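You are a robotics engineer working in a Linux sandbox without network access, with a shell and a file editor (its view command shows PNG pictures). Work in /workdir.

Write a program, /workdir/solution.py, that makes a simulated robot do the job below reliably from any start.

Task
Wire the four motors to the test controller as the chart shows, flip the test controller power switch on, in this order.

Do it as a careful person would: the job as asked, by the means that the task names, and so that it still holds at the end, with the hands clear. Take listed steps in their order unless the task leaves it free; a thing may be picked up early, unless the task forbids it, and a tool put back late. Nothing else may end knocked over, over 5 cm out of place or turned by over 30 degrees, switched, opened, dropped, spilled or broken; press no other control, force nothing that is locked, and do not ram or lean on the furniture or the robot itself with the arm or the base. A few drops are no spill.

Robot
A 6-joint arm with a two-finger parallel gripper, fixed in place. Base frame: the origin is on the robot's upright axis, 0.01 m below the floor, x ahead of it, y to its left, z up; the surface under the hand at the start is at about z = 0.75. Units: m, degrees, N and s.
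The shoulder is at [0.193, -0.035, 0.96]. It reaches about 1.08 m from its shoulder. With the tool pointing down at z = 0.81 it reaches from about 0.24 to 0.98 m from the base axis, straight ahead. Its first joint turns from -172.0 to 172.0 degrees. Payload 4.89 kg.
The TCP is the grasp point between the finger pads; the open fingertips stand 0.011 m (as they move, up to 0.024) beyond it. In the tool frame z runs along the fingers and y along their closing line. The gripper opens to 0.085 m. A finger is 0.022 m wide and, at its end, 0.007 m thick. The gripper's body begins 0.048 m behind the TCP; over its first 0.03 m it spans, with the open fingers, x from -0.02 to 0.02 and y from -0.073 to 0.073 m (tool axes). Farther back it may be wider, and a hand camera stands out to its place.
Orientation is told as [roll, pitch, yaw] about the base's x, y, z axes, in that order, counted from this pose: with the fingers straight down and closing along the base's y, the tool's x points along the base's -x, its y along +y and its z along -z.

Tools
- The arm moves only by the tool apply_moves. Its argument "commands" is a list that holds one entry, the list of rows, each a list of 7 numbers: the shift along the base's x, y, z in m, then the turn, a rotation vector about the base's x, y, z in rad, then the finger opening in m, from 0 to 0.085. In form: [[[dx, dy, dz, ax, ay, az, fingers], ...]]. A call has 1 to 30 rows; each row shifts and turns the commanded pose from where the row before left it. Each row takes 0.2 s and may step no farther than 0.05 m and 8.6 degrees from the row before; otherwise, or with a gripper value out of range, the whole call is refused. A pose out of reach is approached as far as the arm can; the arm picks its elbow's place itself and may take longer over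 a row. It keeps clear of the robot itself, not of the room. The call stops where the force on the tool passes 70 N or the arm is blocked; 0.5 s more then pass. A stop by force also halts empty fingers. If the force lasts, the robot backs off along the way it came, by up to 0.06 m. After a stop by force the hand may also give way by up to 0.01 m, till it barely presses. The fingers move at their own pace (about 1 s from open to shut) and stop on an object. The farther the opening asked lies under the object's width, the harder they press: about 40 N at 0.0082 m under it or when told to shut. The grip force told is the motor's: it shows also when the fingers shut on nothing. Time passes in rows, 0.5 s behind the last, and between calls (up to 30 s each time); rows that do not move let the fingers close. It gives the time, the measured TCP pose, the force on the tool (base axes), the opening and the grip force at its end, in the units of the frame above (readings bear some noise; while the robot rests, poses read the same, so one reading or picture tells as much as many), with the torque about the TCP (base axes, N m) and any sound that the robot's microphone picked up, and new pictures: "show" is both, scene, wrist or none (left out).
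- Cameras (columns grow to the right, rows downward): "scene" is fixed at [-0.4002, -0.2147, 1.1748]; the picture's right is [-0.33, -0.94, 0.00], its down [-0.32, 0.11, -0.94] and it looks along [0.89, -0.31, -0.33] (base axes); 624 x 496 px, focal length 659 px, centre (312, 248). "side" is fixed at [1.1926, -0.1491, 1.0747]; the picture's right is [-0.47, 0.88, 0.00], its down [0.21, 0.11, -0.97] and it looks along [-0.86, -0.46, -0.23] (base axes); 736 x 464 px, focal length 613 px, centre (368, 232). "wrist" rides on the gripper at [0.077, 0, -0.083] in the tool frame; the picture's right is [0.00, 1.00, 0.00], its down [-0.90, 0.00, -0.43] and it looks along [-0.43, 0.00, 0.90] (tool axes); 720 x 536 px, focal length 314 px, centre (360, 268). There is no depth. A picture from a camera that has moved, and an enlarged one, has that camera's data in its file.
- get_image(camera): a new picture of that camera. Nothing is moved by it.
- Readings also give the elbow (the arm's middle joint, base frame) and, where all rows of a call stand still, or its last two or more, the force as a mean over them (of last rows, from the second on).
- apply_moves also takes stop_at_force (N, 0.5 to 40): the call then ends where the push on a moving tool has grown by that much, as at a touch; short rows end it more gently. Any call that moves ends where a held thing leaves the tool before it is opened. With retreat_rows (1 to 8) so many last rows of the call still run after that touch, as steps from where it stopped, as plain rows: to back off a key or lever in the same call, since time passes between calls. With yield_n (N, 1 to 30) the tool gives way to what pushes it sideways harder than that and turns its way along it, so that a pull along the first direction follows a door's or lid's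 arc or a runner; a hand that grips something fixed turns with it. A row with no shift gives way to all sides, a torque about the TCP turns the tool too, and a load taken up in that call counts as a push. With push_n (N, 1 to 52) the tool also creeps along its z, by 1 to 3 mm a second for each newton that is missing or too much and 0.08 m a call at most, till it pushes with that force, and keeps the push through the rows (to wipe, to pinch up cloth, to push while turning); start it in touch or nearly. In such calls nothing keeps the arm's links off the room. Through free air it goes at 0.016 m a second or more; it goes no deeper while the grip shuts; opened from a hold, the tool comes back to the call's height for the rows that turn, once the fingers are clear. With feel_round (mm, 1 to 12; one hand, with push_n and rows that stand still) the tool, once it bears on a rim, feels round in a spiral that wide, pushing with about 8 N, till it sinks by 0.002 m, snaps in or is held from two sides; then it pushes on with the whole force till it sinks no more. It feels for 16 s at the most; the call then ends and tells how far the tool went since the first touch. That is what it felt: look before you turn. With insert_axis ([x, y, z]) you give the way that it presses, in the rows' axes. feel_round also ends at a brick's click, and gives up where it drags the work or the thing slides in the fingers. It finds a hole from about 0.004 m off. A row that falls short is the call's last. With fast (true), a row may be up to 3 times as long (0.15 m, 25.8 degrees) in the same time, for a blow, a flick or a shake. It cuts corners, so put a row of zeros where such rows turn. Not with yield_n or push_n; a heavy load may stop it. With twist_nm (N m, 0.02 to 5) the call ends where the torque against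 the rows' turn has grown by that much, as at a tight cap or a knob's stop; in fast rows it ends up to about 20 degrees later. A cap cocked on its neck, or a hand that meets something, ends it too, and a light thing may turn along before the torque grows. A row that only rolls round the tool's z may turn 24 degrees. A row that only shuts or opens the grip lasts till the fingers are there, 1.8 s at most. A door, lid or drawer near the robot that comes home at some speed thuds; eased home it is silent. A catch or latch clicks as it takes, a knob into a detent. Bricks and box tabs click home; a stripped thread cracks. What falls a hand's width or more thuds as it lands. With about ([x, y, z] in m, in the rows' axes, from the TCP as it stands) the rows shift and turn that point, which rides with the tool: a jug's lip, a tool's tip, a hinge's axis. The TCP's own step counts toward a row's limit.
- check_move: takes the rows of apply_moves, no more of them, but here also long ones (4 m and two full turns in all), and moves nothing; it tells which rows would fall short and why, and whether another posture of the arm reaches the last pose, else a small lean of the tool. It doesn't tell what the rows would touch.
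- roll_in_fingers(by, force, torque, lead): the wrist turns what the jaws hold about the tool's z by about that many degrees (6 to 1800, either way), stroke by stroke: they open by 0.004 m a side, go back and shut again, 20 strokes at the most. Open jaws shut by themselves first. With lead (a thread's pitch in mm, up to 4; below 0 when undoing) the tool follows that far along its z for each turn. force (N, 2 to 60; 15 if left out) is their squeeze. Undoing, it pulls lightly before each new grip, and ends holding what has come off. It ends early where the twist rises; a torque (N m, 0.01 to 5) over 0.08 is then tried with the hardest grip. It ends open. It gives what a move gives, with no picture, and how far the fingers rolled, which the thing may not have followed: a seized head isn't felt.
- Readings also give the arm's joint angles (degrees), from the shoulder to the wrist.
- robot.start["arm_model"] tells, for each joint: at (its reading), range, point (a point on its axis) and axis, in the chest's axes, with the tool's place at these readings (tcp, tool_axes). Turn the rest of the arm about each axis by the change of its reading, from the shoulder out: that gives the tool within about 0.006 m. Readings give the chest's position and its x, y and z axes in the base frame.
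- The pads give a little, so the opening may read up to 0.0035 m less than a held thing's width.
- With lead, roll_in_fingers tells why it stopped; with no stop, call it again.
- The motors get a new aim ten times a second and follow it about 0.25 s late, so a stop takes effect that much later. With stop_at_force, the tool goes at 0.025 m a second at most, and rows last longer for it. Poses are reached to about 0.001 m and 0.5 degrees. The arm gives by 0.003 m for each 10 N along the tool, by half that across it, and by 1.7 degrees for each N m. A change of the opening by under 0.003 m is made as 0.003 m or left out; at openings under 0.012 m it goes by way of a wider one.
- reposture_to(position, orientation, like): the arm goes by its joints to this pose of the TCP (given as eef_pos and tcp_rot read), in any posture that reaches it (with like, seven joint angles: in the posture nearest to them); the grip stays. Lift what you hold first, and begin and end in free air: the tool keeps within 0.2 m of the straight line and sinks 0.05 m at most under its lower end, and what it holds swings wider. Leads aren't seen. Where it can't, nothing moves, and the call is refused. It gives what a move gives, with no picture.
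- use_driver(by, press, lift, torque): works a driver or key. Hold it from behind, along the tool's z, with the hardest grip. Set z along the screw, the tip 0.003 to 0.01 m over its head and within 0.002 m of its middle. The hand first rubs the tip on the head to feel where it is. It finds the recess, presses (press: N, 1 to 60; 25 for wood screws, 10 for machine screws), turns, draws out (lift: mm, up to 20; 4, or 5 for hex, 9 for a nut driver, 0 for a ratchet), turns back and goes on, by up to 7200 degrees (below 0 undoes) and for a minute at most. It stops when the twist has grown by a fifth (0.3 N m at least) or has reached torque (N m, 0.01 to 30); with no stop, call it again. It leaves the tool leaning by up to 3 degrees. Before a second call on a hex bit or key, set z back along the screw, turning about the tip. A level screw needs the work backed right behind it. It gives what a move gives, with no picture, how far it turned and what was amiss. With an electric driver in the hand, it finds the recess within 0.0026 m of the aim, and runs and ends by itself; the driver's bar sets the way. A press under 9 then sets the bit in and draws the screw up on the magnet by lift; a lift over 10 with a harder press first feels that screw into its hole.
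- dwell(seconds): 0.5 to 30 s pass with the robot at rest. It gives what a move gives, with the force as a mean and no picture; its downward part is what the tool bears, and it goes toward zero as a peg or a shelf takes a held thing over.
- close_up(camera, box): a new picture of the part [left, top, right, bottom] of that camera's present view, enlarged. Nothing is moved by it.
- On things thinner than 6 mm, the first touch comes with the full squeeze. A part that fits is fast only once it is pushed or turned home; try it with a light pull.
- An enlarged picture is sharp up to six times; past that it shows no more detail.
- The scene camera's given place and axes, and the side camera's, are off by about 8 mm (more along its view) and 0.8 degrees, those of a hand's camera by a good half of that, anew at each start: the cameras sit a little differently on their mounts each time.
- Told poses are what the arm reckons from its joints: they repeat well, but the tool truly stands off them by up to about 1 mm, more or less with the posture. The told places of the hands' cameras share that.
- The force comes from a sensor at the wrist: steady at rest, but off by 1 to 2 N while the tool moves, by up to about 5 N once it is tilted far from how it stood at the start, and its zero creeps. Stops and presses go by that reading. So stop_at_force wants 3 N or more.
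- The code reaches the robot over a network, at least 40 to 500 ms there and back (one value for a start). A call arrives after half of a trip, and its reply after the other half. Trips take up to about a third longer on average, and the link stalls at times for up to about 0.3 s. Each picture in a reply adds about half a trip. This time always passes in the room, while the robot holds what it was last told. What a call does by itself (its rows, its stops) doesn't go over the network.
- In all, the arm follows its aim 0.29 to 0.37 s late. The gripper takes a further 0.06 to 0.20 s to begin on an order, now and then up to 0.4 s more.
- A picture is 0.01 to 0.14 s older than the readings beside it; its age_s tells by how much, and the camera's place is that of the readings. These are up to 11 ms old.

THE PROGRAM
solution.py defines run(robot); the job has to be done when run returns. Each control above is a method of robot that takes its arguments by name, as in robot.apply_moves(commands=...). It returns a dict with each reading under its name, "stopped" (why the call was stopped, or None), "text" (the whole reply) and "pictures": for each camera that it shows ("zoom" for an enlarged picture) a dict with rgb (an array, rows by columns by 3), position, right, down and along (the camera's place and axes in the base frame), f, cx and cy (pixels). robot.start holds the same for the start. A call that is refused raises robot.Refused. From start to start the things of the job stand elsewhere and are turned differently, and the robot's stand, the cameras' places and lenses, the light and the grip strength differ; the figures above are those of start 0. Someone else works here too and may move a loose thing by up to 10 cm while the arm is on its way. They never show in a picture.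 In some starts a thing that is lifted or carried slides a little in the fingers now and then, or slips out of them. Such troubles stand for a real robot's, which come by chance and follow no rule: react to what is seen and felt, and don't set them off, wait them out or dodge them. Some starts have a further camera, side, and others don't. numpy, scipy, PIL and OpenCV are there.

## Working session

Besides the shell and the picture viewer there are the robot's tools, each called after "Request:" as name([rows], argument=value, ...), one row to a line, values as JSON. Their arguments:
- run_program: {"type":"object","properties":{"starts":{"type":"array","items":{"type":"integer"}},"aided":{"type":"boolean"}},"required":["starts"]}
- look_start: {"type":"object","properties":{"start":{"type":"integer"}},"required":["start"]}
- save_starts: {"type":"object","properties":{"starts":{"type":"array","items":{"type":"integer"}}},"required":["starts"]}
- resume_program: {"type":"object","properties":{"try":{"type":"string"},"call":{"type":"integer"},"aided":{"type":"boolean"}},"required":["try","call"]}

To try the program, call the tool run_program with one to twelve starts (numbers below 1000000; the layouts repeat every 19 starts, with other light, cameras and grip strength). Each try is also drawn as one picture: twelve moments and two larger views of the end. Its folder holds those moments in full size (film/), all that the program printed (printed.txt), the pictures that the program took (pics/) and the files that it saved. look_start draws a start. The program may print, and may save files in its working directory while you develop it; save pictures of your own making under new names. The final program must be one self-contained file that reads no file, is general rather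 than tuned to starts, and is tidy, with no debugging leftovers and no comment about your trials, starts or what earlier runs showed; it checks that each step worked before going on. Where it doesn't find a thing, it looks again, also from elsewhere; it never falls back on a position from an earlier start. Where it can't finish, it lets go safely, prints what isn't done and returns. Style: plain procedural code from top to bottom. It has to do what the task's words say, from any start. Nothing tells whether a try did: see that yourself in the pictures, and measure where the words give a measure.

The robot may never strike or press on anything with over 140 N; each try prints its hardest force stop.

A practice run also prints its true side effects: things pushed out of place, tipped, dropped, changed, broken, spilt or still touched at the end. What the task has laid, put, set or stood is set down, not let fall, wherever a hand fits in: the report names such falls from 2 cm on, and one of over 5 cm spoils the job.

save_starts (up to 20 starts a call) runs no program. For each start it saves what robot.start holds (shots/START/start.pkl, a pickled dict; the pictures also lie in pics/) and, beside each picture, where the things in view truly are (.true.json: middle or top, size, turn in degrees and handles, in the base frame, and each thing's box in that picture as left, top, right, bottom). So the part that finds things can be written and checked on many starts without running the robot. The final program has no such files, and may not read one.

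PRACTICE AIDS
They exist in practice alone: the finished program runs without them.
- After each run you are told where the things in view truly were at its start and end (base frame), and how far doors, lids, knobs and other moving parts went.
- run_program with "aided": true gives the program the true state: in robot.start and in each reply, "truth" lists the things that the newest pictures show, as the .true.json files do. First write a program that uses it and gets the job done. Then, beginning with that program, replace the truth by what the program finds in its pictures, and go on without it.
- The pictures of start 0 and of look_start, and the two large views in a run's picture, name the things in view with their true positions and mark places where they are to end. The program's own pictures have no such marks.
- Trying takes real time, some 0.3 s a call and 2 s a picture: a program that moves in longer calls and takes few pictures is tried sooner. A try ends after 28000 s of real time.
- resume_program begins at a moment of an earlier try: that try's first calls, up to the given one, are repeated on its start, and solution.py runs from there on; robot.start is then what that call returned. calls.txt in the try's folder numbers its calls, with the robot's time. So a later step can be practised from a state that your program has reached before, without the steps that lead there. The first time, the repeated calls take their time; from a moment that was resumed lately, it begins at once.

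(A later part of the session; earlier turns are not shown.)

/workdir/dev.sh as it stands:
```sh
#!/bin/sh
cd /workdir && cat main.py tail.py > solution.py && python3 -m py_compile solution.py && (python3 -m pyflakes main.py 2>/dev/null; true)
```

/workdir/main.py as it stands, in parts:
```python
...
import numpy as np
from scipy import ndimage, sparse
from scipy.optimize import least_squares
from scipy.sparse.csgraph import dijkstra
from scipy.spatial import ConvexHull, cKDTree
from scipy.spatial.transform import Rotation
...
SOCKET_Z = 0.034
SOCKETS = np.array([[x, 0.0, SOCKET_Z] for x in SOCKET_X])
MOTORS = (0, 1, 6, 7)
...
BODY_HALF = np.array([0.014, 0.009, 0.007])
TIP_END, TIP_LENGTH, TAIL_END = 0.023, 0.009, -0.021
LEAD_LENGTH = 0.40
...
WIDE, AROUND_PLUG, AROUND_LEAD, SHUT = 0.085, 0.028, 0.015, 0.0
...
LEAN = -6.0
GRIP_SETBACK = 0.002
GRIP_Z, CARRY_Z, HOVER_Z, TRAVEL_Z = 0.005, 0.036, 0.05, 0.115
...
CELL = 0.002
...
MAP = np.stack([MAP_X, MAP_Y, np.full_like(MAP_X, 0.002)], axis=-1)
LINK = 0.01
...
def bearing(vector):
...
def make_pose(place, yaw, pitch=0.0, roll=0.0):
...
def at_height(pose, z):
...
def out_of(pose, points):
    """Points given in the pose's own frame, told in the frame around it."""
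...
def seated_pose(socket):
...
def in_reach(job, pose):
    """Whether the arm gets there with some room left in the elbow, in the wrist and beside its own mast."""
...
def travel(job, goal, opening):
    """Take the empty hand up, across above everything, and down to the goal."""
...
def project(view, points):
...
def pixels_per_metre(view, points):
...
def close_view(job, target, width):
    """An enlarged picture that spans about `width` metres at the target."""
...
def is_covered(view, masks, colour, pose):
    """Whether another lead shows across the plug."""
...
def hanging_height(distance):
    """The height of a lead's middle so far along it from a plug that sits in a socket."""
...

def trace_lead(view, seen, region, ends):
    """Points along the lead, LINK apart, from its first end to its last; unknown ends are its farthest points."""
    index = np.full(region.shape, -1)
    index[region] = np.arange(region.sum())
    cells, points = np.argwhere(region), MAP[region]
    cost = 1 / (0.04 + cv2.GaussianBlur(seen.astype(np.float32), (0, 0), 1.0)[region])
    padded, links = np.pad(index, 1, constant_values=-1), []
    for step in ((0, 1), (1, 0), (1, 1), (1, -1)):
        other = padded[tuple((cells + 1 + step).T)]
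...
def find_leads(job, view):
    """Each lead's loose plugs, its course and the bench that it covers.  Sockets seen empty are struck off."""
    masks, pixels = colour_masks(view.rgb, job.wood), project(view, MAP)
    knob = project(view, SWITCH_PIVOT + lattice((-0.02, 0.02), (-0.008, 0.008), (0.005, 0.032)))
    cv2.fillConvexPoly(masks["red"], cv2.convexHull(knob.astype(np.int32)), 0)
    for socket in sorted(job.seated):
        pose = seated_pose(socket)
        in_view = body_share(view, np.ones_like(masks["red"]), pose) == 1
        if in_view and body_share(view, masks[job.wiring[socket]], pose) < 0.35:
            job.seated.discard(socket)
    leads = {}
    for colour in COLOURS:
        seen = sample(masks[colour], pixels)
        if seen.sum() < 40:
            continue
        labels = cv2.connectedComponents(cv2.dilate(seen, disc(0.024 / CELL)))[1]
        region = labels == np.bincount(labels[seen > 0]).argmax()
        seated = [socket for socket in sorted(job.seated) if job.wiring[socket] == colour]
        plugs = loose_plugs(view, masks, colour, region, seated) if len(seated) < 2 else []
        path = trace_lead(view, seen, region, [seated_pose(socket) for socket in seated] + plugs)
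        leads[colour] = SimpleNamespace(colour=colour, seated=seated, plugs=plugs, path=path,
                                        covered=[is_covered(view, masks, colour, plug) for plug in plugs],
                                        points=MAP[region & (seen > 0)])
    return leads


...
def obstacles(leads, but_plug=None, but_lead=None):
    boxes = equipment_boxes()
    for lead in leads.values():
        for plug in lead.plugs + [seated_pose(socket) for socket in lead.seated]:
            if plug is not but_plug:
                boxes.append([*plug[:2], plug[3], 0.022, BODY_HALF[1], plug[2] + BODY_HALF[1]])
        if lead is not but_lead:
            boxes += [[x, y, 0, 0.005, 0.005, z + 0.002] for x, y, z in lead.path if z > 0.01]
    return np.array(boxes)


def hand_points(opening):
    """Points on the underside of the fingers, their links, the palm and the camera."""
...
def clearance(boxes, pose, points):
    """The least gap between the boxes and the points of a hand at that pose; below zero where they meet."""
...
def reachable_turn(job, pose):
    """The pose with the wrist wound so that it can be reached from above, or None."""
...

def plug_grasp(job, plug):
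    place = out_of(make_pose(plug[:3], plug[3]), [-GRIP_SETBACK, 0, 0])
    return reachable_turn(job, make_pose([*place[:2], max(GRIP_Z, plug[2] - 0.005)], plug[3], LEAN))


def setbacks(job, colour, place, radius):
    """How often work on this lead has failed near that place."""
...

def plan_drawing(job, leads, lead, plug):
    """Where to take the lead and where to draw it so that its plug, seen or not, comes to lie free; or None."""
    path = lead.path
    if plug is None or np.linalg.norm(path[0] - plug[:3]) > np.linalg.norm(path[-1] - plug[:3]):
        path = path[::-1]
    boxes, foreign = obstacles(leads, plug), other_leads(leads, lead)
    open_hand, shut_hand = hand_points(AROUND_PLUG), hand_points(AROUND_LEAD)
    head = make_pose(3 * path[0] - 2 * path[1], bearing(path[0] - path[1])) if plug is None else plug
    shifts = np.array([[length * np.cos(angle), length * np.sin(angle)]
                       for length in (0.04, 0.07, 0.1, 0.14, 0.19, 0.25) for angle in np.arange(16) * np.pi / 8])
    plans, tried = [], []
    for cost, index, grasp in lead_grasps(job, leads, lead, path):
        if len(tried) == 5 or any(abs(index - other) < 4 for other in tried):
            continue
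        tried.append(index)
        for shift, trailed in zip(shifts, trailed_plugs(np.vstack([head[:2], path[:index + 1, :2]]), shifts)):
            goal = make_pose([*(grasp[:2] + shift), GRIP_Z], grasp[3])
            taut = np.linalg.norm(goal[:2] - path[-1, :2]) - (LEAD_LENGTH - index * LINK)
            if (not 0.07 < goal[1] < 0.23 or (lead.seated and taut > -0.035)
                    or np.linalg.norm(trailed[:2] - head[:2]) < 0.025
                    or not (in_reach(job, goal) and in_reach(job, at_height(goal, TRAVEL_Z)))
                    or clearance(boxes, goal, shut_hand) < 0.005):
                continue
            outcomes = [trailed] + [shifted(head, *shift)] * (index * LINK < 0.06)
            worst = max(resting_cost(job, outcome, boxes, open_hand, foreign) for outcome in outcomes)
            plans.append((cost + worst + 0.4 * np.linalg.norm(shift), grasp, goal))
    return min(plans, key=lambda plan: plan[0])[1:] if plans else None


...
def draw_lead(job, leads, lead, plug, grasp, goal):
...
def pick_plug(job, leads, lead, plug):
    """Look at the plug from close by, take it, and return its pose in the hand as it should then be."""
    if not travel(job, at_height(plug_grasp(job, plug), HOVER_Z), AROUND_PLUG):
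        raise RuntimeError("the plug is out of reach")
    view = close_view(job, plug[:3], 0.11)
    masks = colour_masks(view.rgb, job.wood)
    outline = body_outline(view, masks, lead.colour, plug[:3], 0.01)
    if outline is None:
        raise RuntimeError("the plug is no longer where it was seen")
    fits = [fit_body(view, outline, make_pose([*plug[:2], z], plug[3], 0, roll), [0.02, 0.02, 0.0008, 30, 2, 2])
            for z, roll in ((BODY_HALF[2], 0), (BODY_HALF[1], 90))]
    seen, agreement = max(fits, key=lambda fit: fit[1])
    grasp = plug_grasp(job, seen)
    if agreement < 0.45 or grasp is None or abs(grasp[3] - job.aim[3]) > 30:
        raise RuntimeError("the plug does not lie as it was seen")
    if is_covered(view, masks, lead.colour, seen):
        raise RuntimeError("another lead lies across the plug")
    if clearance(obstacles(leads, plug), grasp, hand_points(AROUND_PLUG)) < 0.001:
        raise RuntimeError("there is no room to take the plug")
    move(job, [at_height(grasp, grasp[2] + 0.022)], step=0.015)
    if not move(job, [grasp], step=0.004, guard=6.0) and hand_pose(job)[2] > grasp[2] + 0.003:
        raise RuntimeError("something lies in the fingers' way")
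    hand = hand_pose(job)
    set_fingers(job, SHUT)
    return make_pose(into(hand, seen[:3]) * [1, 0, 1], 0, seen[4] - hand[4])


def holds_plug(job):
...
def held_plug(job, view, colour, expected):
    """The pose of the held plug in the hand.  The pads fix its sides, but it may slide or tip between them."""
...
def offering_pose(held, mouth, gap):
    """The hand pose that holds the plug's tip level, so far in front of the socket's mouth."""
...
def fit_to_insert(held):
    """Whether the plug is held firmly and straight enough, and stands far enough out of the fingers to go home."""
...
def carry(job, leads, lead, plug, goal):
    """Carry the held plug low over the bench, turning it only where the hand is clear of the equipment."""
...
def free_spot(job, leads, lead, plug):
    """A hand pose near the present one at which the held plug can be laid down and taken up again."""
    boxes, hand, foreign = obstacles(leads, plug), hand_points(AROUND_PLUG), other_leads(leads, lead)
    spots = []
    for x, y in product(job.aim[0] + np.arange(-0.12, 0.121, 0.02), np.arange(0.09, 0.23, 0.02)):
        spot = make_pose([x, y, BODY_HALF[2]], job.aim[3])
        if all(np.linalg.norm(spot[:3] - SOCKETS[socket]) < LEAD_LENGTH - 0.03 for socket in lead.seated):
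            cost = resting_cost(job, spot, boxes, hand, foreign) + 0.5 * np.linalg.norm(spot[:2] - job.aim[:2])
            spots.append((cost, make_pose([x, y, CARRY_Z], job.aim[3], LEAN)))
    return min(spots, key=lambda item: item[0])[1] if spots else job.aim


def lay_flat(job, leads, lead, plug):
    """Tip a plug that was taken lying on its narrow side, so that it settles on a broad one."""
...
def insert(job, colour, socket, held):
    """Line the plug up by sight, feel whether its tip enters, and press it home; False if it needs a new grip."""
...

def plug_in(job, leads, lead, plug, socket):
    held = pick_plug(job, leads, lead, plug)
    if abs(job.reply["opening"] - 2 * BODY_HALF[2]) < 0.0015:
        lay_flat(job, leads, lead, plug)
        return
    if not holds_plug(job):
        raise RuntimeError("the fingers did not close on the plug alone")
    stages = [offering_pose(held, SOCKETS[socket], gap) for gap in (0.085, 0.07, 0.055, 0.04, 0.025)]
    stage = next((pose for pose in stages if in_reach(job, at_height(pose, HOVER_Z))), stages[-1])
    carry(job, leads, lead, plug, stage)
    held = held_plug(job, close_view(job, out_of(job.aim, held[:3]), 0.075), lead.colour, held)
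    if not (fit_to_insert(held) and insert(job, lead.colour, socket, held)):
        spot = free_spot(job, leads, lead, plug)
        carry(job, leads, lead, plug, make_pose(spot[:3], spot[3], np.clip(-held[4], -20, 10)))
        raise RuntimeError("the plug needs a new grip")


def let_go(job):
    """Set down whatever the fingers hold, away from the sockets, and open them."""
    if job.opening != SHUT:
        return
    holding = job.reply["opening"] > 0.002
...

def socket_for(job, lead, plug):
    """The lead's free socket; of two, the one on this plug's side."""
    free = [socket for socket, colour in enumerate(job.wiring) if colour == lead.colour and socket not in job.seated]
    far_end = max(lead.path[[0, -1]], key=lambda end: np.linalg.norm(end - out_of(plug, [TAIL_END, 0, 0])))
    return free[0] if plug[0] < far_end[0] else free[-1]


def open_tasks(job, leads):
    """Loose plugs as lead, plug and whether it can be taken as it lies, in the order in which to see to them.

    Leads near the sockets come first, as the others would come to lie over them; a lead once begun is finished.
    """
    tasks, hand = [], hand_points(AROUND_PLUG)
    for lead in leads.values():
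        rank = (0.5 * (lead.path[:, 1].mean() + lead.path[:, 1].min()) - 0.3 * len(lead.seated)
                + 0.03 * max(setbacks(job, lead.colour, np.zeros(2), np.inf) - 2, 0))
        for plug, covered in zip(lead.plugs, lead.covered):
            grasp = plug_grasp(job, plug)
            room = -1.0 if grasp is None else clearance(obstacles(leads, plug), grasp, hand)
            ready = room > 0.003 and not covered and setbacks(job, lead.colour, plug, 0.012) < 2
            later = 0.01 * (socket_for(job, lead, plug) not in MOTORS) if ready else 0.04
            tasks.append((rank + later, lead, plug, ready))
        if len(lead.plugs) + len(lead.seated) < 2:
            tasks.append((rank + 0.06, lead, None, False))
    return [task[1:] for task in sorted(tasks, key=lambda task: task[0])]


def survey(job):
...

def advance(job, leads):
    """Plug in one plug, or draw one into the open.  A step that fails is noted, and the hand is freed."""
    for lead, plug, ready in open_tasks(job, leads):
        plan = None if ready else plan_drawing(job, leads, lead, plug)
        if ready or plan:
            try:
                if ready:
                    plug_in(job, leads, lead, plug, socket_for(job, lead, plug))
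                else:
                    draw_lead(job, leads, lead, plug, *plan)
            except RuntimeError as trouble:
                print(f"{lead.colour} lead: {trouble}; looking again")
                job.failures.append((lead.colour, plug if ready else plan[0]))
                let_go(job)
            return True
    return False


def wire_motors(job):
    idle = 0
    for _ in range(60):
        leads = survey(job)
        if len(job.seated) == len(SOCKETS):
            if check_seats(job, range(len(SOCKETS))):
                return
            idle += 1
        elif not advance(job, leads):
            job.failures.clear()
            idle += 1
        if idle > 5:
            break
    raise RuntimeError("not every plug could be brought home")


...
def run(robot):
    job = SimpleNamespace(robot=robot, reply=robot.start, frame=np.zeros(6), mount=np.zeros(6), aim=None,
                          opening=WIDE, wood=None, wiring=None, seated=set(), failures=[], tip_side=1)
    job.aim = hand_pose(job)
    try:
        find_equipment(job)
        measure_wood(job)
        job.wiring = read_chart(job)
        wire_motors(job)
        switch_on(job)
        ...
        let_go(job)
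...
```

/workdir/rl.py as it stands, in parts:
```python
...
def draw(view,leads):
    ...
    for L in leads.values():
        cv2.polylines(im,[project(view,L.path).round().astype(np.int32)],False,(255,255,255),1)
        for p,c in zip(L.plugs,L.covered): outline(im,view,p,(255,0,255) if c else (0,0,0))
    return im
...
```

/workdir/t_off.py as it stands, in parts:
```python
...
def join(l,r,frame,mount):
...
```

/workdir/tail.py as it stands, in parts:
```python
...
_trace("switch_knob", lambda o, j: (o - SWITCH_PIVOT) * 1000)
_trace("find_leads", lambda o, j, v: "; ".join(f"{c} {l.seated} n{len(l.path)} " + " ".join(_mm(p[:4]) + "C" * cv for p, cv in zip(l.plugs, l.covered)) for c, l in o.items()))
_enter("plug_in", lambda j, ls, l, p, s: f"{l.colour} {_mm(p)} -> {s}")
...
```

View /workdir/tmp/m.png

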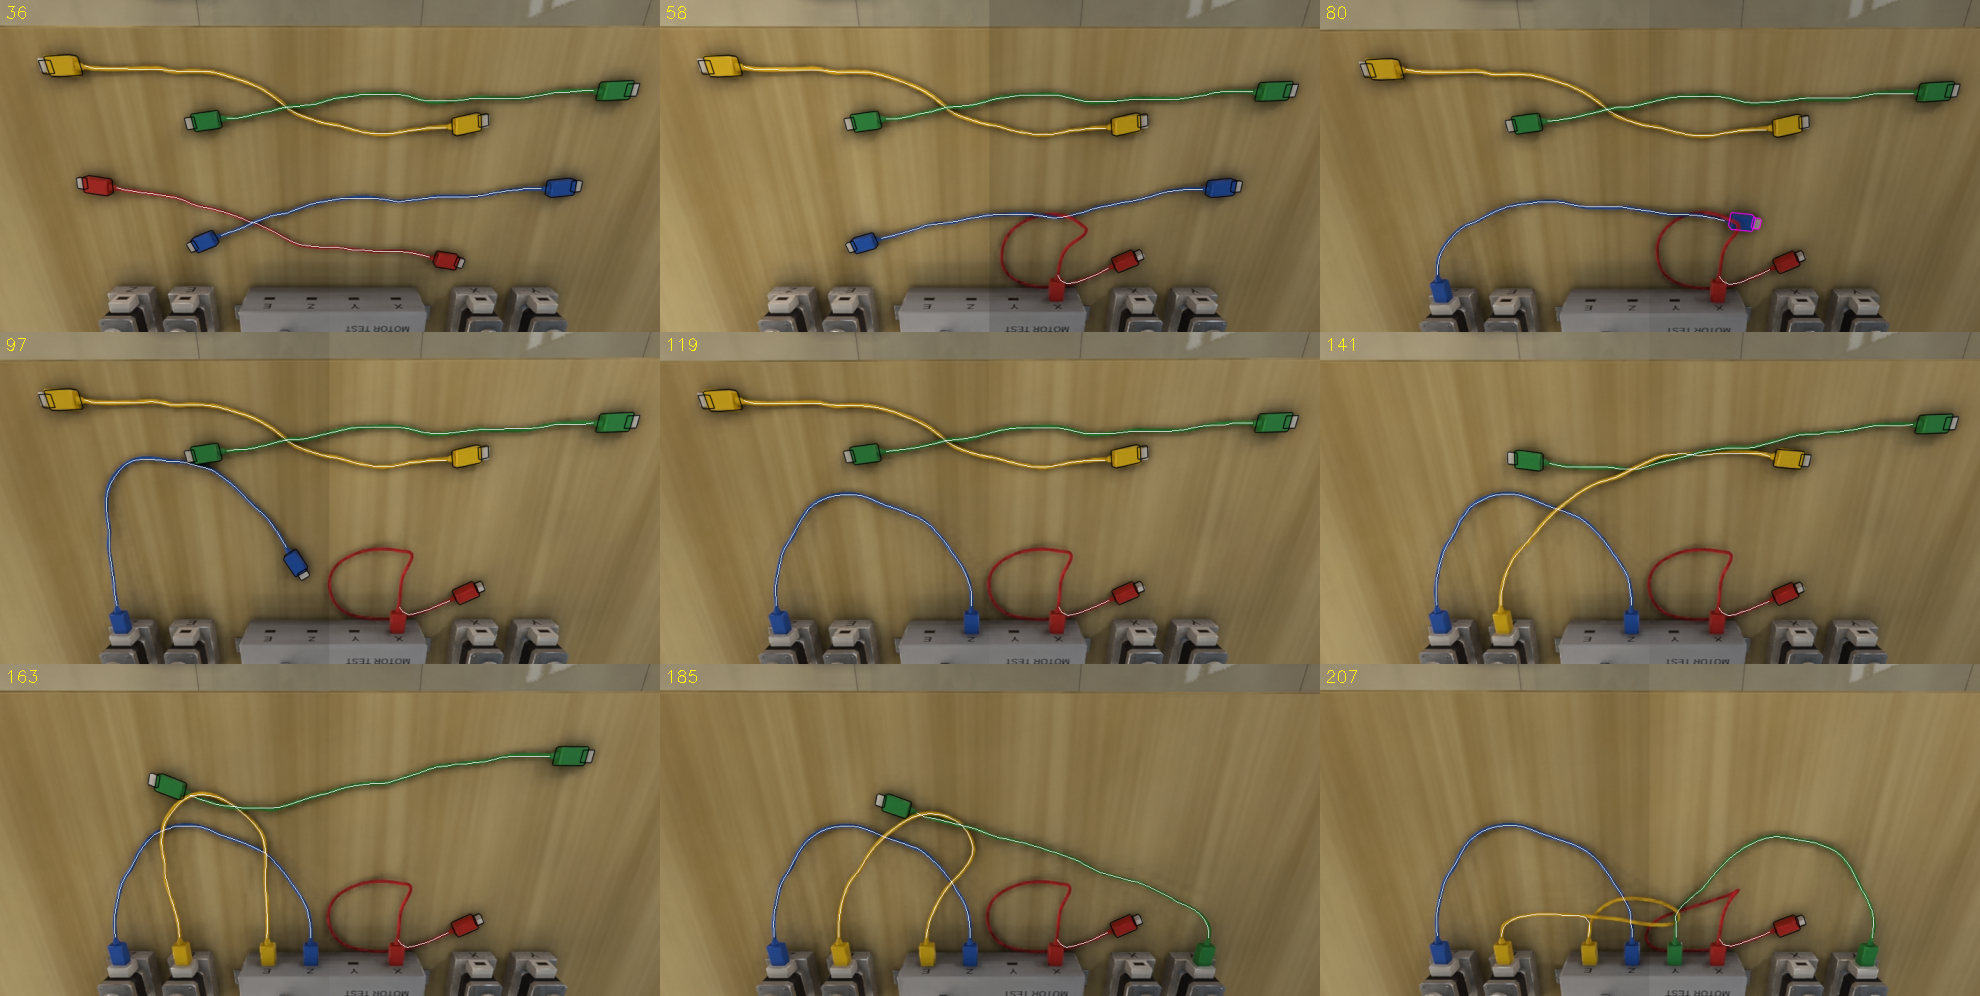

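```bash
cd /workdir && cat > ed.py <<'E'
import re
def fn(name,new,path='/workdir/main.py'):
    s=open(path).read();a=s.index(f'\ndef {name}(')+1
    m=re.search(r'\n\n\n(?=def |# ---)',s[a:]);b=a+m.start() if m else len(s.rstrip('\n'))
    s=s[:a]+new.strip('\n')+s[b:] if new.strip() else s[:a]+s[b+3:]
    open(path,'w').write(s)
def rep(old,new,path='/workdir/main.py'):
    s=open(path).read();assert s.count(old)==1,(s.count(old),old);open(path,'w').write(s.replace(old,new))
E
cp main.py tmp/main_v1.py; python3 - <<'E'
from ed import *
rep("from scipy import ndimage, sparse\n","from scipy import ndimage\n")
rep("from scipy.sparse.csgraph import dijkstra\n","")
fn('trace_lead','''
def trace_lead(view, distances, plug):
    """Points along the lead, LINK apart, from this plug on: the smooth line of its length that keeps nearest to it."""
    stride, turns = LINK / 2, np.radians([-34, -20, -8, 0, 8, 20, 34])
    lines = out_of(plug, [[[TAIL_END, 0, 0]]])
    headings, costs = np.radians([plug[3] + 180]), np.zeros(1)
    for run in np.arange(stride, LEAD_LENGTH + stride / 2, stride):
        parents = np.repeat(np.arange(len(lines)), len(turns))
        headings = (headings[:, None] + turns).ravel()
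        points = lines[parents, -1] + stride * np.column_stack([np.cos(headings), np.sin(headings), 0 * headings])
        points[:, 2] = hanging_height(run if plug[2] > SOCKET_Z / 2 else run + 0.13)
        astray = sample(distances, project(view, points), 1, outside=1e3) / pixels_per_metre(view, points)
        costs = (costs[:, None] + 3 * turns ** 2).ravel() + np.minimum(astray, 0.005) / 0.002
        order = np.argsort(costs)
        states = np.round(np.column_stack([points[:, :2] / CELL, headings / 0.25])) @ [1e6, 1e3, 1]
        best = order[np.sort(np.unique(states[order], return_index=True)[1])[:250]]
        lines = np.concatenate([lines[parents[best]], points[best, None]], axis=1)
        headings, costs = headings[best], costs[best]
    return lines[0, ::2]


def likely_end(points):
    """A plug's pose at the far end of a lead's points, for a lead of which no plug shows."""
    end = points[np.linalg.norm(points - points.mean(axis=0), axis=1).argmax()]
    inward = points[np.linalg.norm(points - end, axis=1) < 0.06].mean(axis=0) - end
    return make_pose(out_of(make_pose(end, bearing(inward)), [BODY_HALF[0], 0, 0]), bearing(-inward))
''')
fn('sample','''
def sample(image, pixels, order=0, outside=0):
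    return ndimage.map_coordinates(image, [pixels[..., 1], pixels[..., 0]], order=order, cval=outside)
'''.replace('outside','beyond'))
rep("1, outside=1e3)","1, beyond=1e3)")
rep('''        path = trace_lead(view, seen, region, [seated_pose(socket) for socket in seated] + plugs)
        leads[colour] = SimpleNamespace(colour=colour, seated=seated, plugs=plugs, path=path,
                                        covered=[is_covered(view, masks, colour, plug) for plug in plugs],
                                        points=MAP[region & (seen > 0)])
''','''        points = MAP[region & (seen > 0)]
        distances = (cv2.distanceTransform(1 - masks[colour], cv2.DIST_L2, 5)
                     - np.minimum(cv2.distanceTransform(masks[colour], cv2.DIST_L2, 5), 2) / 2)
        ends = plugs + [seated_pose(socket) for socket in seated] or [likely_end(points)]
        paths = [trace_lead(view, distances, end) for end in ends]
        leads[colour] = SimpleNamespace(colour=colour, seated=seated, plugs=plugs, paths=paths, points=points,
                                        covered=[is_covered(view, masks, colour, plug) for plug in plugs],
                                        hanging=[point for path in paths for point in path if point[2] > 0.01])
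''')
rep('''"""Each lead's loose plugs, its course and the bench that it covers.  Sockets seen empty are struck off."""''',
    '''"""Each lead's loose plugs, its path from each end and the bench it covers.  Sockets seen empty are struck off."""''')
rep("for x, y, z in lead.path if z > 0.01]","for x, y, z in lead.hanging]")
fn('plug_grasp','''
def plug_grasp(job, plug, pitch=LEAN, roll=0.0):
    place = out_of(make_pose(plug[:3], plug[3]), [-GRIP_SETBACK, 0, 0])
    height = max(GRIP_Z + 0.008 * abs(np.sin(np.radians(roll))), plug[2] - 0.005)
    return reachable_turn(job, make_pose([*place[:2], height], plug[3], pitch, roll))


def roomy_grasp(job, boxes, plug, room):
    """The most upright grasp of the plug that is in reach and leaves the hand so much room, or None."""
    for pitch, roll in ((LEAN, 0), (0, 0), (-16, 0), (0, 9), (0, -9), (0, 17), (0, -17)):
        grasp = plug_grasp(job, plug, pitch, roll)
        if grasp is not None and clearance(boxes, grasp, hand_points(AROUND_PLUG)) > room:
            return grasp
    return None
''')
rep('''def plan_drawing(job, leads, lead, plug):''','''def plan_drawing(job, leads, lead, plug, path):''')
rep('''    path = lead.path
    if plug is None or np.linalg.norm(path[0] - plug[:3]) > np.linalg.norm(path[-1] - plug[:3]):
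        path = path[::-1]
''','')
rep('''            taut = np.linalg.norm(goal[:2] - path[-1, :2]) - (LEAD_LENGTH - index * LINK)
            if (not 0.07 < goal[1] < 0.23 or (lead.seated and taut > -0.035)
''','''            if (not 0.07 < goal[1] < 0.23 or not has_slack(lead, goal, index * LINK)
''')
rep('''def plan_drawing(''','''def has_slack(lead, place, from_loose_end):
    """Whether the point so far along the lead can be taken to that place without tugging at a seated plug."""
    tails = [out_of(seated_pose(socket), [TAIL_END, 0, 0]) for socket in lead.seated]
    return all(np.linalg.norm(place[:2] - tail[:2]) < LEAD_LENGTH - from_loose_end - 0.035 for tail in tails)


def plan_drawing(''')
rep('''if all(np.linalg.norm(spot[:3] - SOCKETS[socket]) < LEAD_LENGTH - 0.03 for socket in lead.seated):''','''if has_slack(lead, spot, 0.0):''')
rep('''    if not travel(job, at_height(plug_grasp(job, plug), HOVER_Z), AROUND_PLUG):''','''    boxes = obstacles(leads, plug)
    if not travel(job, at_height(roomy_grasp(job, boxes, plug, 0.003), HOVER_Z), AROUND_PLUG):''')
rep('''    grasp = plug_grasp(job, seen)
    if agreement < 0.45 or grasp is None or abs(grasp[3] - job.aim[3]) > 30:
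''','''    if agreement < 0.45:
''')
rep('''    if clearance(obstacles(leads, plug), grasp, hand_points(AROUND_PLUG)) < 0.001:
        raise RuntimeError("there is no room to take the plug")
''','''    grasp = roomy_grasp(job, boxes, seen, 0.0015)
    if grasp is None or abs(grasp[3] - job.aim[3]) > 30:
        raise RuntimeError("there is no room to take the plug")
''')
fn('plug_in','''
def plug_in(job, leads, lead, plug, socket):
    """Take the plug and insert it.  One that is held askew is laid down in the open, to be taken anew."""
    held = pick_plug(job, leads, lead, plug)
    upright = abs(job.aim[5]) < 3
    if upright and abs(job.reply["opening"] - 2 * BODY_HALF[2]) < 0.0015:
        lay_flat(job, leads, lead, plug)
        return
    if not (holds_plug(job) if upright else job.reply["opening"] > 0.012):
        raise RuntimeError("the fingers did not close on the plug alone")
    if upright:
        stages = [offering_pose(held, SOCKETS[socket], gap) for gap in (0.085, 0.07, 0.055, 0.04, 0.025)]
        stage = next((pose for pose in stages if in_reach(job, at_height(pose, HOVER_Z))), stages[-1])
        carry(job, leads, lead, plug, stage)
        held = held_plug(job, close_view(job, out_of(job.aim, held[:3]), 0.075), lead.colour, held)
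        if fit_to_insert(held) and insert(job, lead.colour, socket, held):
            return
    spot = free_spot(job, leads, lead, plug)
    carry(job, leads, lead, plug, make_pose(spot[:3], spot[3], np.clip(-held[4], -20, 10), job.aim[5]))
    let_go(job)
''')
fn('socket_for','''
def socket_for(job, lead, path):
    """The lead's free socket; of two, the one on the side where the path begins."""
    free = [socket for socket, colour in enumerate(job.wiring) if colour == lead.colour and socket not in job.seated]
    return free[0] if path[0, 0] < path[-1, 0] else free[-1]
''')
fn('open_tasks','''
def open_tasks(job, leads):
    """Loose ends as lead, plug, path and whether the plug can be taken as it lies, in the order to see to them.

    Leads near the sockets come first, as the others would come to lie over them; a lead once begun is finished.
    Its plugs are first brought into the open, and the motor's end goes in before the controller's.
    """
    tasks = []
    for lead in leads.values():
        begun = bool(lead.seated) or job.turns[-1:] == [lead.colour]
        rank = (0.5 * (lead.points[:, 1].mean() + lead.points[:, 1].min()) - 0.3 * begun
                + 0.1 * max(job.turns.count(lead.colour) - 5, 0))
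        for plug, path, covered in zip(lead.plugs, lead.paths, lead.covered):
            ready = (roomy_grasp(job, obstacles(leads, plug), plug, 0.003) is not None and not covered
                     and setbacks(job, lead.colour, plug, 0.012) < 2)
            tasks.append(((rank, ready, socket_for(job, lead, path) not in MOTORS), lead, plug, path, ready))
        if len(lead.plugs) + len(lead.seated) < 2:
            tasks.append(((rank, True, 0.5), lead, None, lead.paths[0][::-1], False))
    return [task[1:] for task in sorted(tasks, key=lambda task: task[0])]
''')
fn('advance','''
def advance(job, leads):
    """Plug in one plug, or draw one into the open.  A step that fails is noted, and the hand is freed."""
    for lead, plug, path, ready in open_tasks(job, leads):
        plan = None if ready else plan_drawing(job, leads, lead, plug, path)
        if ready or plan:
            job.turns.append(lead.colour)
            try:
                if ready:
                    plug_in(job, leads, lead, plug, socket_for(job, lead, path))
                else:
                    draw_lead(job, leads, lead, plug, *plan)
            except RuntimeError as trouble:
                print(f"{lead.colour} lead: {trouble}; looking again")
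                job.failures.append((lead.colour, plug if ready else plan[0]))
                let_go(job)
            return True
    return False


def brushing_past(leads):
    """The leads as though none hung or lay in the way: they give, so the hand may touch them where it has to."""
    return {colour: SimpleNamespace(**{**vars(lead), "hanging": [], "covered": [False] * len(lead.plugs)})
            for colour, lead in leads.items()}
''')
rep("elif not advance(job, leads):","elif not (advance(job, leads) or advance(job, brushing_past(leads))):")
rep("failures=[], tip_side=1)","turns=[], failures=[], tip_side=1)")
rep("        cv2.polylines(im,[project(view,L.path).round().astype(np.int32)],False,(255,255,255),1)","        cv2.polylines(im,[project(view,p).round().astype(np.int32) for p in L.paths],False,(255,255,255),1)",'rl.py')
rep("n{len(l.path)} ","",'tail.py')
E
time python3 rl.py 009_start0 50 210
```

```text
real	0m5.535s
user	0m5.578s
sys	0m0.129s
```

View /workdir/tmp/m.png

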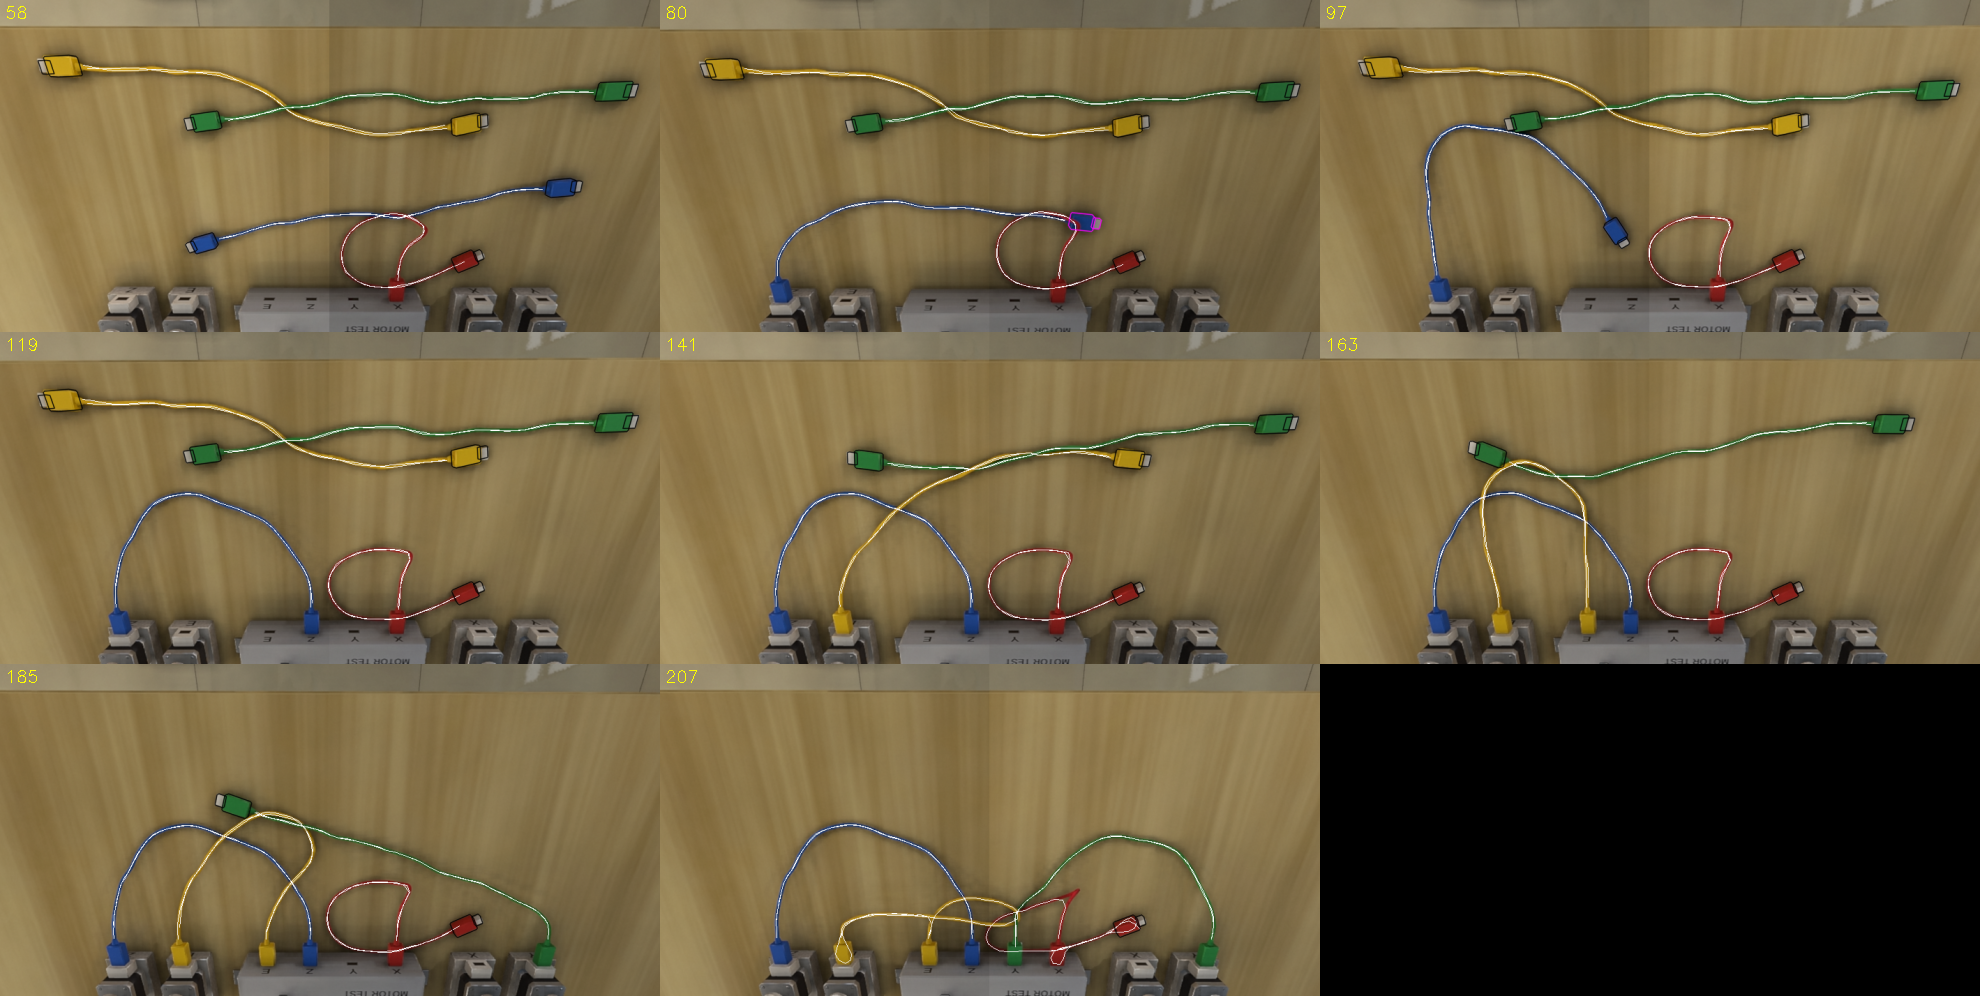

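```bash
cd /workdir && ./dev.sh; cat > sm.py <<'E'
import sys,glob,re
for d in sorted(sum([glob.glob(f'runs/{a}*') for a in sys.argv[1:]],[]),key=lambda d:(d.split('_')[0],int(d.split('start')[1]))):
    T=open(d+'/log.txt').read().split('\n');o=[];n=0
    for l in T:
        if re.match(r'\d+ ',l): n=int(l.split()[0])
        if l.startswith('## plug_in'): o.append(f"{l.split()[2][0].upper()}{l.split()[-1]}")
        elif l.startswith('## draw_lead'): o.append(f"draw-{l.split()[2][0]}@{n}")
        elif l.startswith('## !!'): o.append(f"<{n}:{' '.join(l.split()[3:])}>")
        elif l.startswith('##'): o.append(f"{l[3:]}@{n}")
        elif 'snap' in l: o[-1]+='*'
        elif 'let_go' in l and 'set_fingers' in l: o.append(f'(down@{n})')
        if re.search(r'thud|crack|SHORT|blocked|70 N|passe',l) and not l.startswith('#'): o.append(f"[{n}:{l.split(' o ')[-1][5:60].strip()}]")
    F=[max(abs(float(x)) for x in m.split()) for m in re.findall(r' F \[(.*?)\]','\n'.join(T))]
    print(d[5:],' '.join(o),'| gaps',re.findall(r'seat_gap \(\d, (?:np.float64\()?([-\d.]+|None)','\n'.join(T)).__repr__().replace("'",""),'maxF',max(F))
E
```

```text
(no output)
```

Request:
run_program(starts=[0,1,2,3,4,5], aided=true)

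```text
start 0: the program ran to its end; ended at 494 s after 284 calls; force stops 0; side effects: none; picture: runs/010_start0/film.png
truly, at the start (base frame, m): red lead middle [0.364, -0.605, 0.753]; red plug middle [0.586, -0.631, 0.757], turned -97.0 degrees; red plug middle [0.143, -0.566, 0.757], turned 86.0 degrees; green lead middle [0.499, -0.447, 0.754]; green plug middle [0.722, -0.421, 0.757], turned -84.0 degrees; green plug middle [0.277, -0.485, 0.757], turned 102.0 degrees; blue lead middle [0.479, -0.564, 0.753]; blue plug middle [0.701, -0.525, 0.757], turned -80.0 degrees; blue plug middle [0.265, -0.63, 0.757], turned 116.0 degrees; yellow lead middle [0.353, -0.458, 0.753]; yellow plug middle [0.573, -0.465, 0.757], turned -78.0 degrees; yellow plug middle [0.131, -0.442, 0.757], turned 92.0 degrees; test controller power switch middle [0.387, -0.722, 0.832], turned to -22.0 degrees (shut -22.0, open 22.0)
truly, at the end (base frame, m): red lead middle [0.503, -0.589, 0.763]; red plug middle [0.626, -0.659, 0.784], turned -177.0 degrees; red plug middle [0.516, -0.667, 0.784], turned -172.0 degrees; green lead middle [0.572, -0.567, 0.763]; green plug middle [0.706, -0.654, 0.784], turned -176.0 degrees; green plug middle [0.463, -0.672, 0.784], turned -176.0 degrees; blue lead middle [0.283, -0.58, 0.764]; blue plug middle [0.41, -0.676, 0.784], turned -176.0 degrees; blue plug middle [0.167, -0.694, 0.784], turned -176.0 degrees; yellow lead middle [0.368, -0.624, 0.779]; yellow plug middle [0.356, -0.68, 0.784], turned -176.0 degrees; yellow plug middle [0.247, -0.688, 0.784], turned -176.0 degrees; test controller power switch middle [0.373, -0.723, 0.832], turned to 22.0 degrees (shut -22.0, open 22.0)
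truly, parts that move: test controller power switch turns from -22 (shut) to 22 (open) degrees: -22 at the start, -22 to 22 on the way, 22 at the end
blue lead: the lead caught on something; looking again
All four motors are wired and the controller is on.

start 1: the program ran to its end; ended at 381 s after 251 calls; force stops 0; side effects: none; picture: runs/010_start1/film.png
truly, at the start (base frame, m): red lead middle [0.4, -0.442, 0.751]; red plug middle [0.62, -0.391, 0.756], turned -75.0 degrees; red plug middle [0.179, -0.484, 0.756], turned 102.0 degrees; green lead middle [0.404, -0.337, 0.751]; green plug middle [0.621, -0.276, 0.756], turned -74.0 degrees; green plug middle [0.187, -0.397, 0.756], turned 106.0 degrees; blue lead middle [0.561, -0.487, 0.751]; blue plug middle [0.785, -0.465, 0.756], turned -86.0 degrees; blue plug middle [0.336, -0.484, 0.756], turned 88.0 degrees; yellow lead middle [0.61, -0.42, 0.752]; yellow plug middle [0.811, -0.319, 0.756], turned -65.0 degrees; yellow plug middle [0.416, -0.533, 0.756], turned 125.0 degrees; test controller power switch middle [0.464, -0.598, 0.83], turned to -22.0 degrees (shut -22.0, open 22.0)
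truly, at the end (base frame, m): red lead middle [0.627, -0.415, 0.762]; red plug middle [0.7, -0.524, 0.782], turned -173.0 degrees; red plug middle [0.592, -0.537, 0.783], turned -173.0 degrees; green lead middle [0.644, -0.424, 0.767]; green plug middle [0.779, -0.514, 0.783], turned -173.0 degrees; green plug middle [0.538, -0.544, 0.783], turned -173.0 degrees; blue lead middle [0.353, -0.46, 0.763]; blue plug middle [0.485, -0.55, 0.783], turned -173.0 degrees; blue plug middle [0.243, -0.58, 0.783], turned -173.0 degrees; yellow lead middle [0.362, -0.446, 0.764]; yellow plug middle [0.431, -0.557, 0.782], turned -173.0 degrees; yellow plug middle [0.322, -0.57, 0.783], turned -172.0 degrees; test controller power switch middle [0.45, -0.599, 0.83], turned to 22.0 degrees (shut -22.0, open 22.0)
truly, parts that move: test controller power switch turns from -22 (shut) to 22 (open) degrees: -22 at the start, -22 to 22 on the way, 22 at the end
All four motors are wired and the controller is on.

start 2: the program ran to its end; ended at 413 s after 275 calls; force stops 0; side effects: none; picture: runs/010_start2/film.png
truly, at the start (base frame, m): red lead middle [0.445, -0.696, 0.747]; red plug middle [0.66, -0.761, 0.751], turned -107.0 degrees; red plug middle [0.248, -0.593, 0.751], turned 48.0 degrees; green lead middle [0.287, -0.554, 0.746]; green plug middle [0.51, -0.587, 0.751], turned -102.0 degrees; green plug middle [0.063, -0.53, 0.751], turned 84.0 degrees; blue lead middle [0.365, -0.661, 0.746]; blue plug middle [0.587, -0.695, 0.751], turned -99.0 degrees; blue plug middle [0.141, -0.649, 0.751], turned 85.0 degrees; yellow lead middle [0.38, -0.542, 0.746]; yellow plug middle [0.601, -0.587, 0.751], turned -101.0 degrees; yellow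 plug middle [0.159, -0.497, 0.751], turned 78.0 degrees; test controller power switch middle [0.269, -0.804, 0.826], turned to -22.0 degrees (shut -22.0, open 22.0)
truly, at the end (base frame, m): red lead middle [0.472, -0.665, 0.76]; red plug middle [0.515, -0.776, 0.778], turned 176.0 degrees; red plug middle [0.406, -0.769, 0.778], turned 176.0 degrees; green lead middle [0.479, -0.668, 0.762]; green plug middle [0.595, -0.781, 0.778], turned 177.0 degrees; green plug middle [0.352, -0.765, 0.778], turned 176.0 degrees; blue lead middle [0.182, -0.649, 0.759]; blue plug middle [0.298, -0.762, 0.778], turned 176.0 degrees; blue plug middle [0.056, -0.745, 0.778], turned 176.0 degrees; yellow lead middle [0.19, -0.636, 0.76]; yellow plug middle [0.244, -0.758, 0.778], turned 176.0 degrees; yellow plug middle [0.136, -0.751, 0.778], turned 176.0 degrees; test controller power switch middle [0.269, -0.804, 0.826], turned to -22.0 degrees (shut -22.0, open 22.0)
truly, parts that move: test controller power switch turns from -22 (shut) to 22 (open) degrees: -22 at the start, -22 to -22 on the way, -22 at the end
Not done: a socket can't be looked at. 8 of 8 plugs are in; the power is not switched on.

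start 3: the program ran to its end; ended at 416 s after 301 calls; force stops 0; side effects: none; picture: runs/010_start3/film.png
truly, at the start (base frame, m): red lead middle [0.203, -0.695, 0.743]; red plug middle [0.428, -0.688, 0.747], turned -89.0 degrees; red plug middle [-0.022, -0.703, 0.747], turned 92.0 degrees; green lead middle [0.273, -0.465, 0.743]; green plug middle [0.499, -0.465, 0.747], turned -90.0 degrees; green plug middle [0.048, -0.466, 0.747], turned 90.0 degrees; blue lead middle [0.306, -0.663, 0.743]; blue plug middle [0.531, -0.681, 0.747], turned -96.0 degrees; blue plug middle [0.081, -0.645, 0.747], turned 85.0 degrees; yellow lead middle [0.38, -0.513, 0.743]; yellow plug middle [0.606, -0.505, 0.747], turned -88.0 degrees; yellow plug middle [0.155, -0.521, 0.747], turned 92.0 degrees; test controller power switch middle [0.244, -0.766, 0.822], turned to -22.0 degrees (shut -22.0, open 22.0)
truly, at the end (base frame, m): red lead middle [0.43, -0.608, 0.754]; red plug middle [0.488, -0.727, 0.774], turned 179.0 degrees; red plug middle [0.379, -0.725, 0.774], turned 179.0 degrees; green lead middle [0.448, -0.62, 0.758]; green plug middle [0.568, -0.729, 0.774], turned 179.0 degrees; green plug middle [0.325, -0.724, 0.774], turned 179.0 degrees; blue lead middle [0.15, -0.615, 0.755]; blue plug middle [0.271, -0.722, 0.774], turned 179.0 degrees; blue plug middle [0.028, -0.717, 0.774], turned 179.0 degrees; yellow lead middle [0.157, -0.602, 0.756]; yellow plug middle [0.217, -0.721, 0.774], turned 179.0 degrees; yellow plug middle [0.108, -0.719, 0.774], turned 179.0 degrees; test controller power switch middle [0.23, -0.766, 0.822], turned to 22.0 degrees (shut -22.0, open 22.0)
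truly, parts that move: test controller power switch turns from -22 (shut) to 22 (open) degrees: -22 at the start, -22 to 22 on the way, 22 at the end
All four motors are wired and the controller is on.

start 4: the program ran to its end; ended at 487 s after 357 calls; force stops 1, the hardest at 108 N; side effects: none; picture: runs/010_start4/film.png
truly, at the start (base frame, m): red lead middle [0.407, -0.611, 0.746]; red plug middle [0.626, -0.561, 0.751], turned -75.0 degrees; red plug middle [0.192, -0.669, 0.751], turned 116.0 degrees; green lead middle [0.587, -0.471, 0.746]; green plug middle [0.809, -0.431, 0.751], turned -84.0 degrees; green plug middle [0.366, -0.514, 0.751], turned 100.0 degrees; blue lead middle [0.478, -0.585, 0.747]; blue plug middle [0.689, -0.509, 0.751], turned -71.0 degrees; blue plug middle [0.277, -0.685, 0.751], turned 122.0 degrees; yellow lead middle [0.414, -0.459, 0.746]; yellow plug middle [0.63, -0.41, 0.751], turned -95.0 degrees; yellow plug middle [0.201, -0.53, 0.751], turned 103.0 degrees; test controller power switch middle [0.463, -0.727, 0.826], turned to -22.0 degrees (shut -22.0, open 22.0)
truly, at the end (base frame, m): red lead middle [0.631, -0.551, 0.757]; red plug middle [0.702, -0.663, 0.778], turned -176.0 degrees; red plug middle [0.593, -0.672, 0.778], turned -175.0 degrees; green lead middle [0.648, -0.559, 0.761]; green plug middle [0.78, -0.652, 0.778], turned -174.0 degrees; green plug middle [0.539, -0.676, 0.777], turned -175.0 degrees; blue lead middle [0.358, -0.618, 0.779]; blue plug middle [0.485, -0.681, 0.777], turned -175.0 degrees; blue plug middle [0.242, -0.7, 0.777], turned -173.0 degrees; yellow lead middle [0.36, -0.573, 0.759]; yellow plug middle [0.431, -0.685, 0.778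], turned -175.0 degrees; yellow plug middle [0.323, -0.694, 0.778], turned -175.0 degrees; test controller power switch middle [0.463, -0.727, 0.826], turned to -22.0 degrees (shut -22.0, open 22.0)
truly, parts that move: test controller power switch turns from -22 (shut) to 22 (open) degrees: -22 at the start, -22 to -22 on the way, -22 at the end
red lead: the lead caught on something; looking again
green lead: a socket can't be looked at; looking again
Not done: a socket can't be looked at. 8 of 8 plugs are in; the power is not switched on.

start 5: the program ran to its end; ended at 79 s after 80 calls; force stops 0; side effects: none; picture: runs/010_start5/film.png
truly, at the start (base frame, m): red lead middle [0.351, -0.522, 0.733]; red plug middle [0.577, -0.526, 0.738], turned -91.0 degrees; red plug middle [0.126, -0.517, 0.738], turned 89.0 degrees; green lead middle [0.257, -0.47, 0.733]; green plug middle [0.481, -0.492, 0.738], turned -96.0 degrees; green plug middle [0.033, -0.446, 0.738], turned 84.0 degrees; blue lead middle [0.134, -0.624, 0.733]; blue plug middle [0.358, -0.598, 0.738], turned -84.0 degrees; blue plug middle [-0.09, -0.649, 0.738], turned 96.0 degrees; yellow lead middle [0.226, -0.575, 0.733]; yellow plug middle [0.449, -0.542, 0.738], turned -82.0 degrees; yellow plug middle [0.003, -0.608, 0.738], turned 98.0 degrees; test controller power switch middle [0.226, -0.692, 0.812], turned to -22.0 degrees (shut -22.0, open 22.0)
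truly, at the end (base frame, m): red lead middle [0.351, -0.522, 0.733]; red plug middle [0.577, -0.526, 0.738], turned -91.0 degrees; red plug middle [0.126, -0.517, 0.738], turned 89.0 degrees; green lead middle [0.257, -0.47, 0.733]; green plug middle [0.481, -0.492, 0.738], turned -96.0 degrees; green plug middle [0.033, -0.446, 0.738], turned 84.0 degrees; blue lead middle [0.153, -0.577, 0.74]; blue plug middle [0.361, -0.598, 0.738], turned -77.0 degrees; blue plug middle [0.01, -0.643, 0.765], turned 179.0 degrees; yellow lead middle [0.226, -0.575, 0.733]; yellow plug middle [0.449, -0.542, 0.738], turned -82.0 degrees; yellow plug middle [0.003, -0.608, 0.738], turned 98.0 degrees; test controller power switch middle [0.226, -0.692, 0.812], turned to -22.0 degrees (shut -22.0, open 22.0); wiring chart middle [0.195, -0.856, 0.843], turned -180.0 degrees
truly, parts that move: test controller power switch turns from -22 (shut) to 22 (open) degrees: -22 at the start, -22 to -22 on the way, -22 at the end
Not done: not every plug could be brought home. 1 of 8 plugs are in; the power is not switched on.
```

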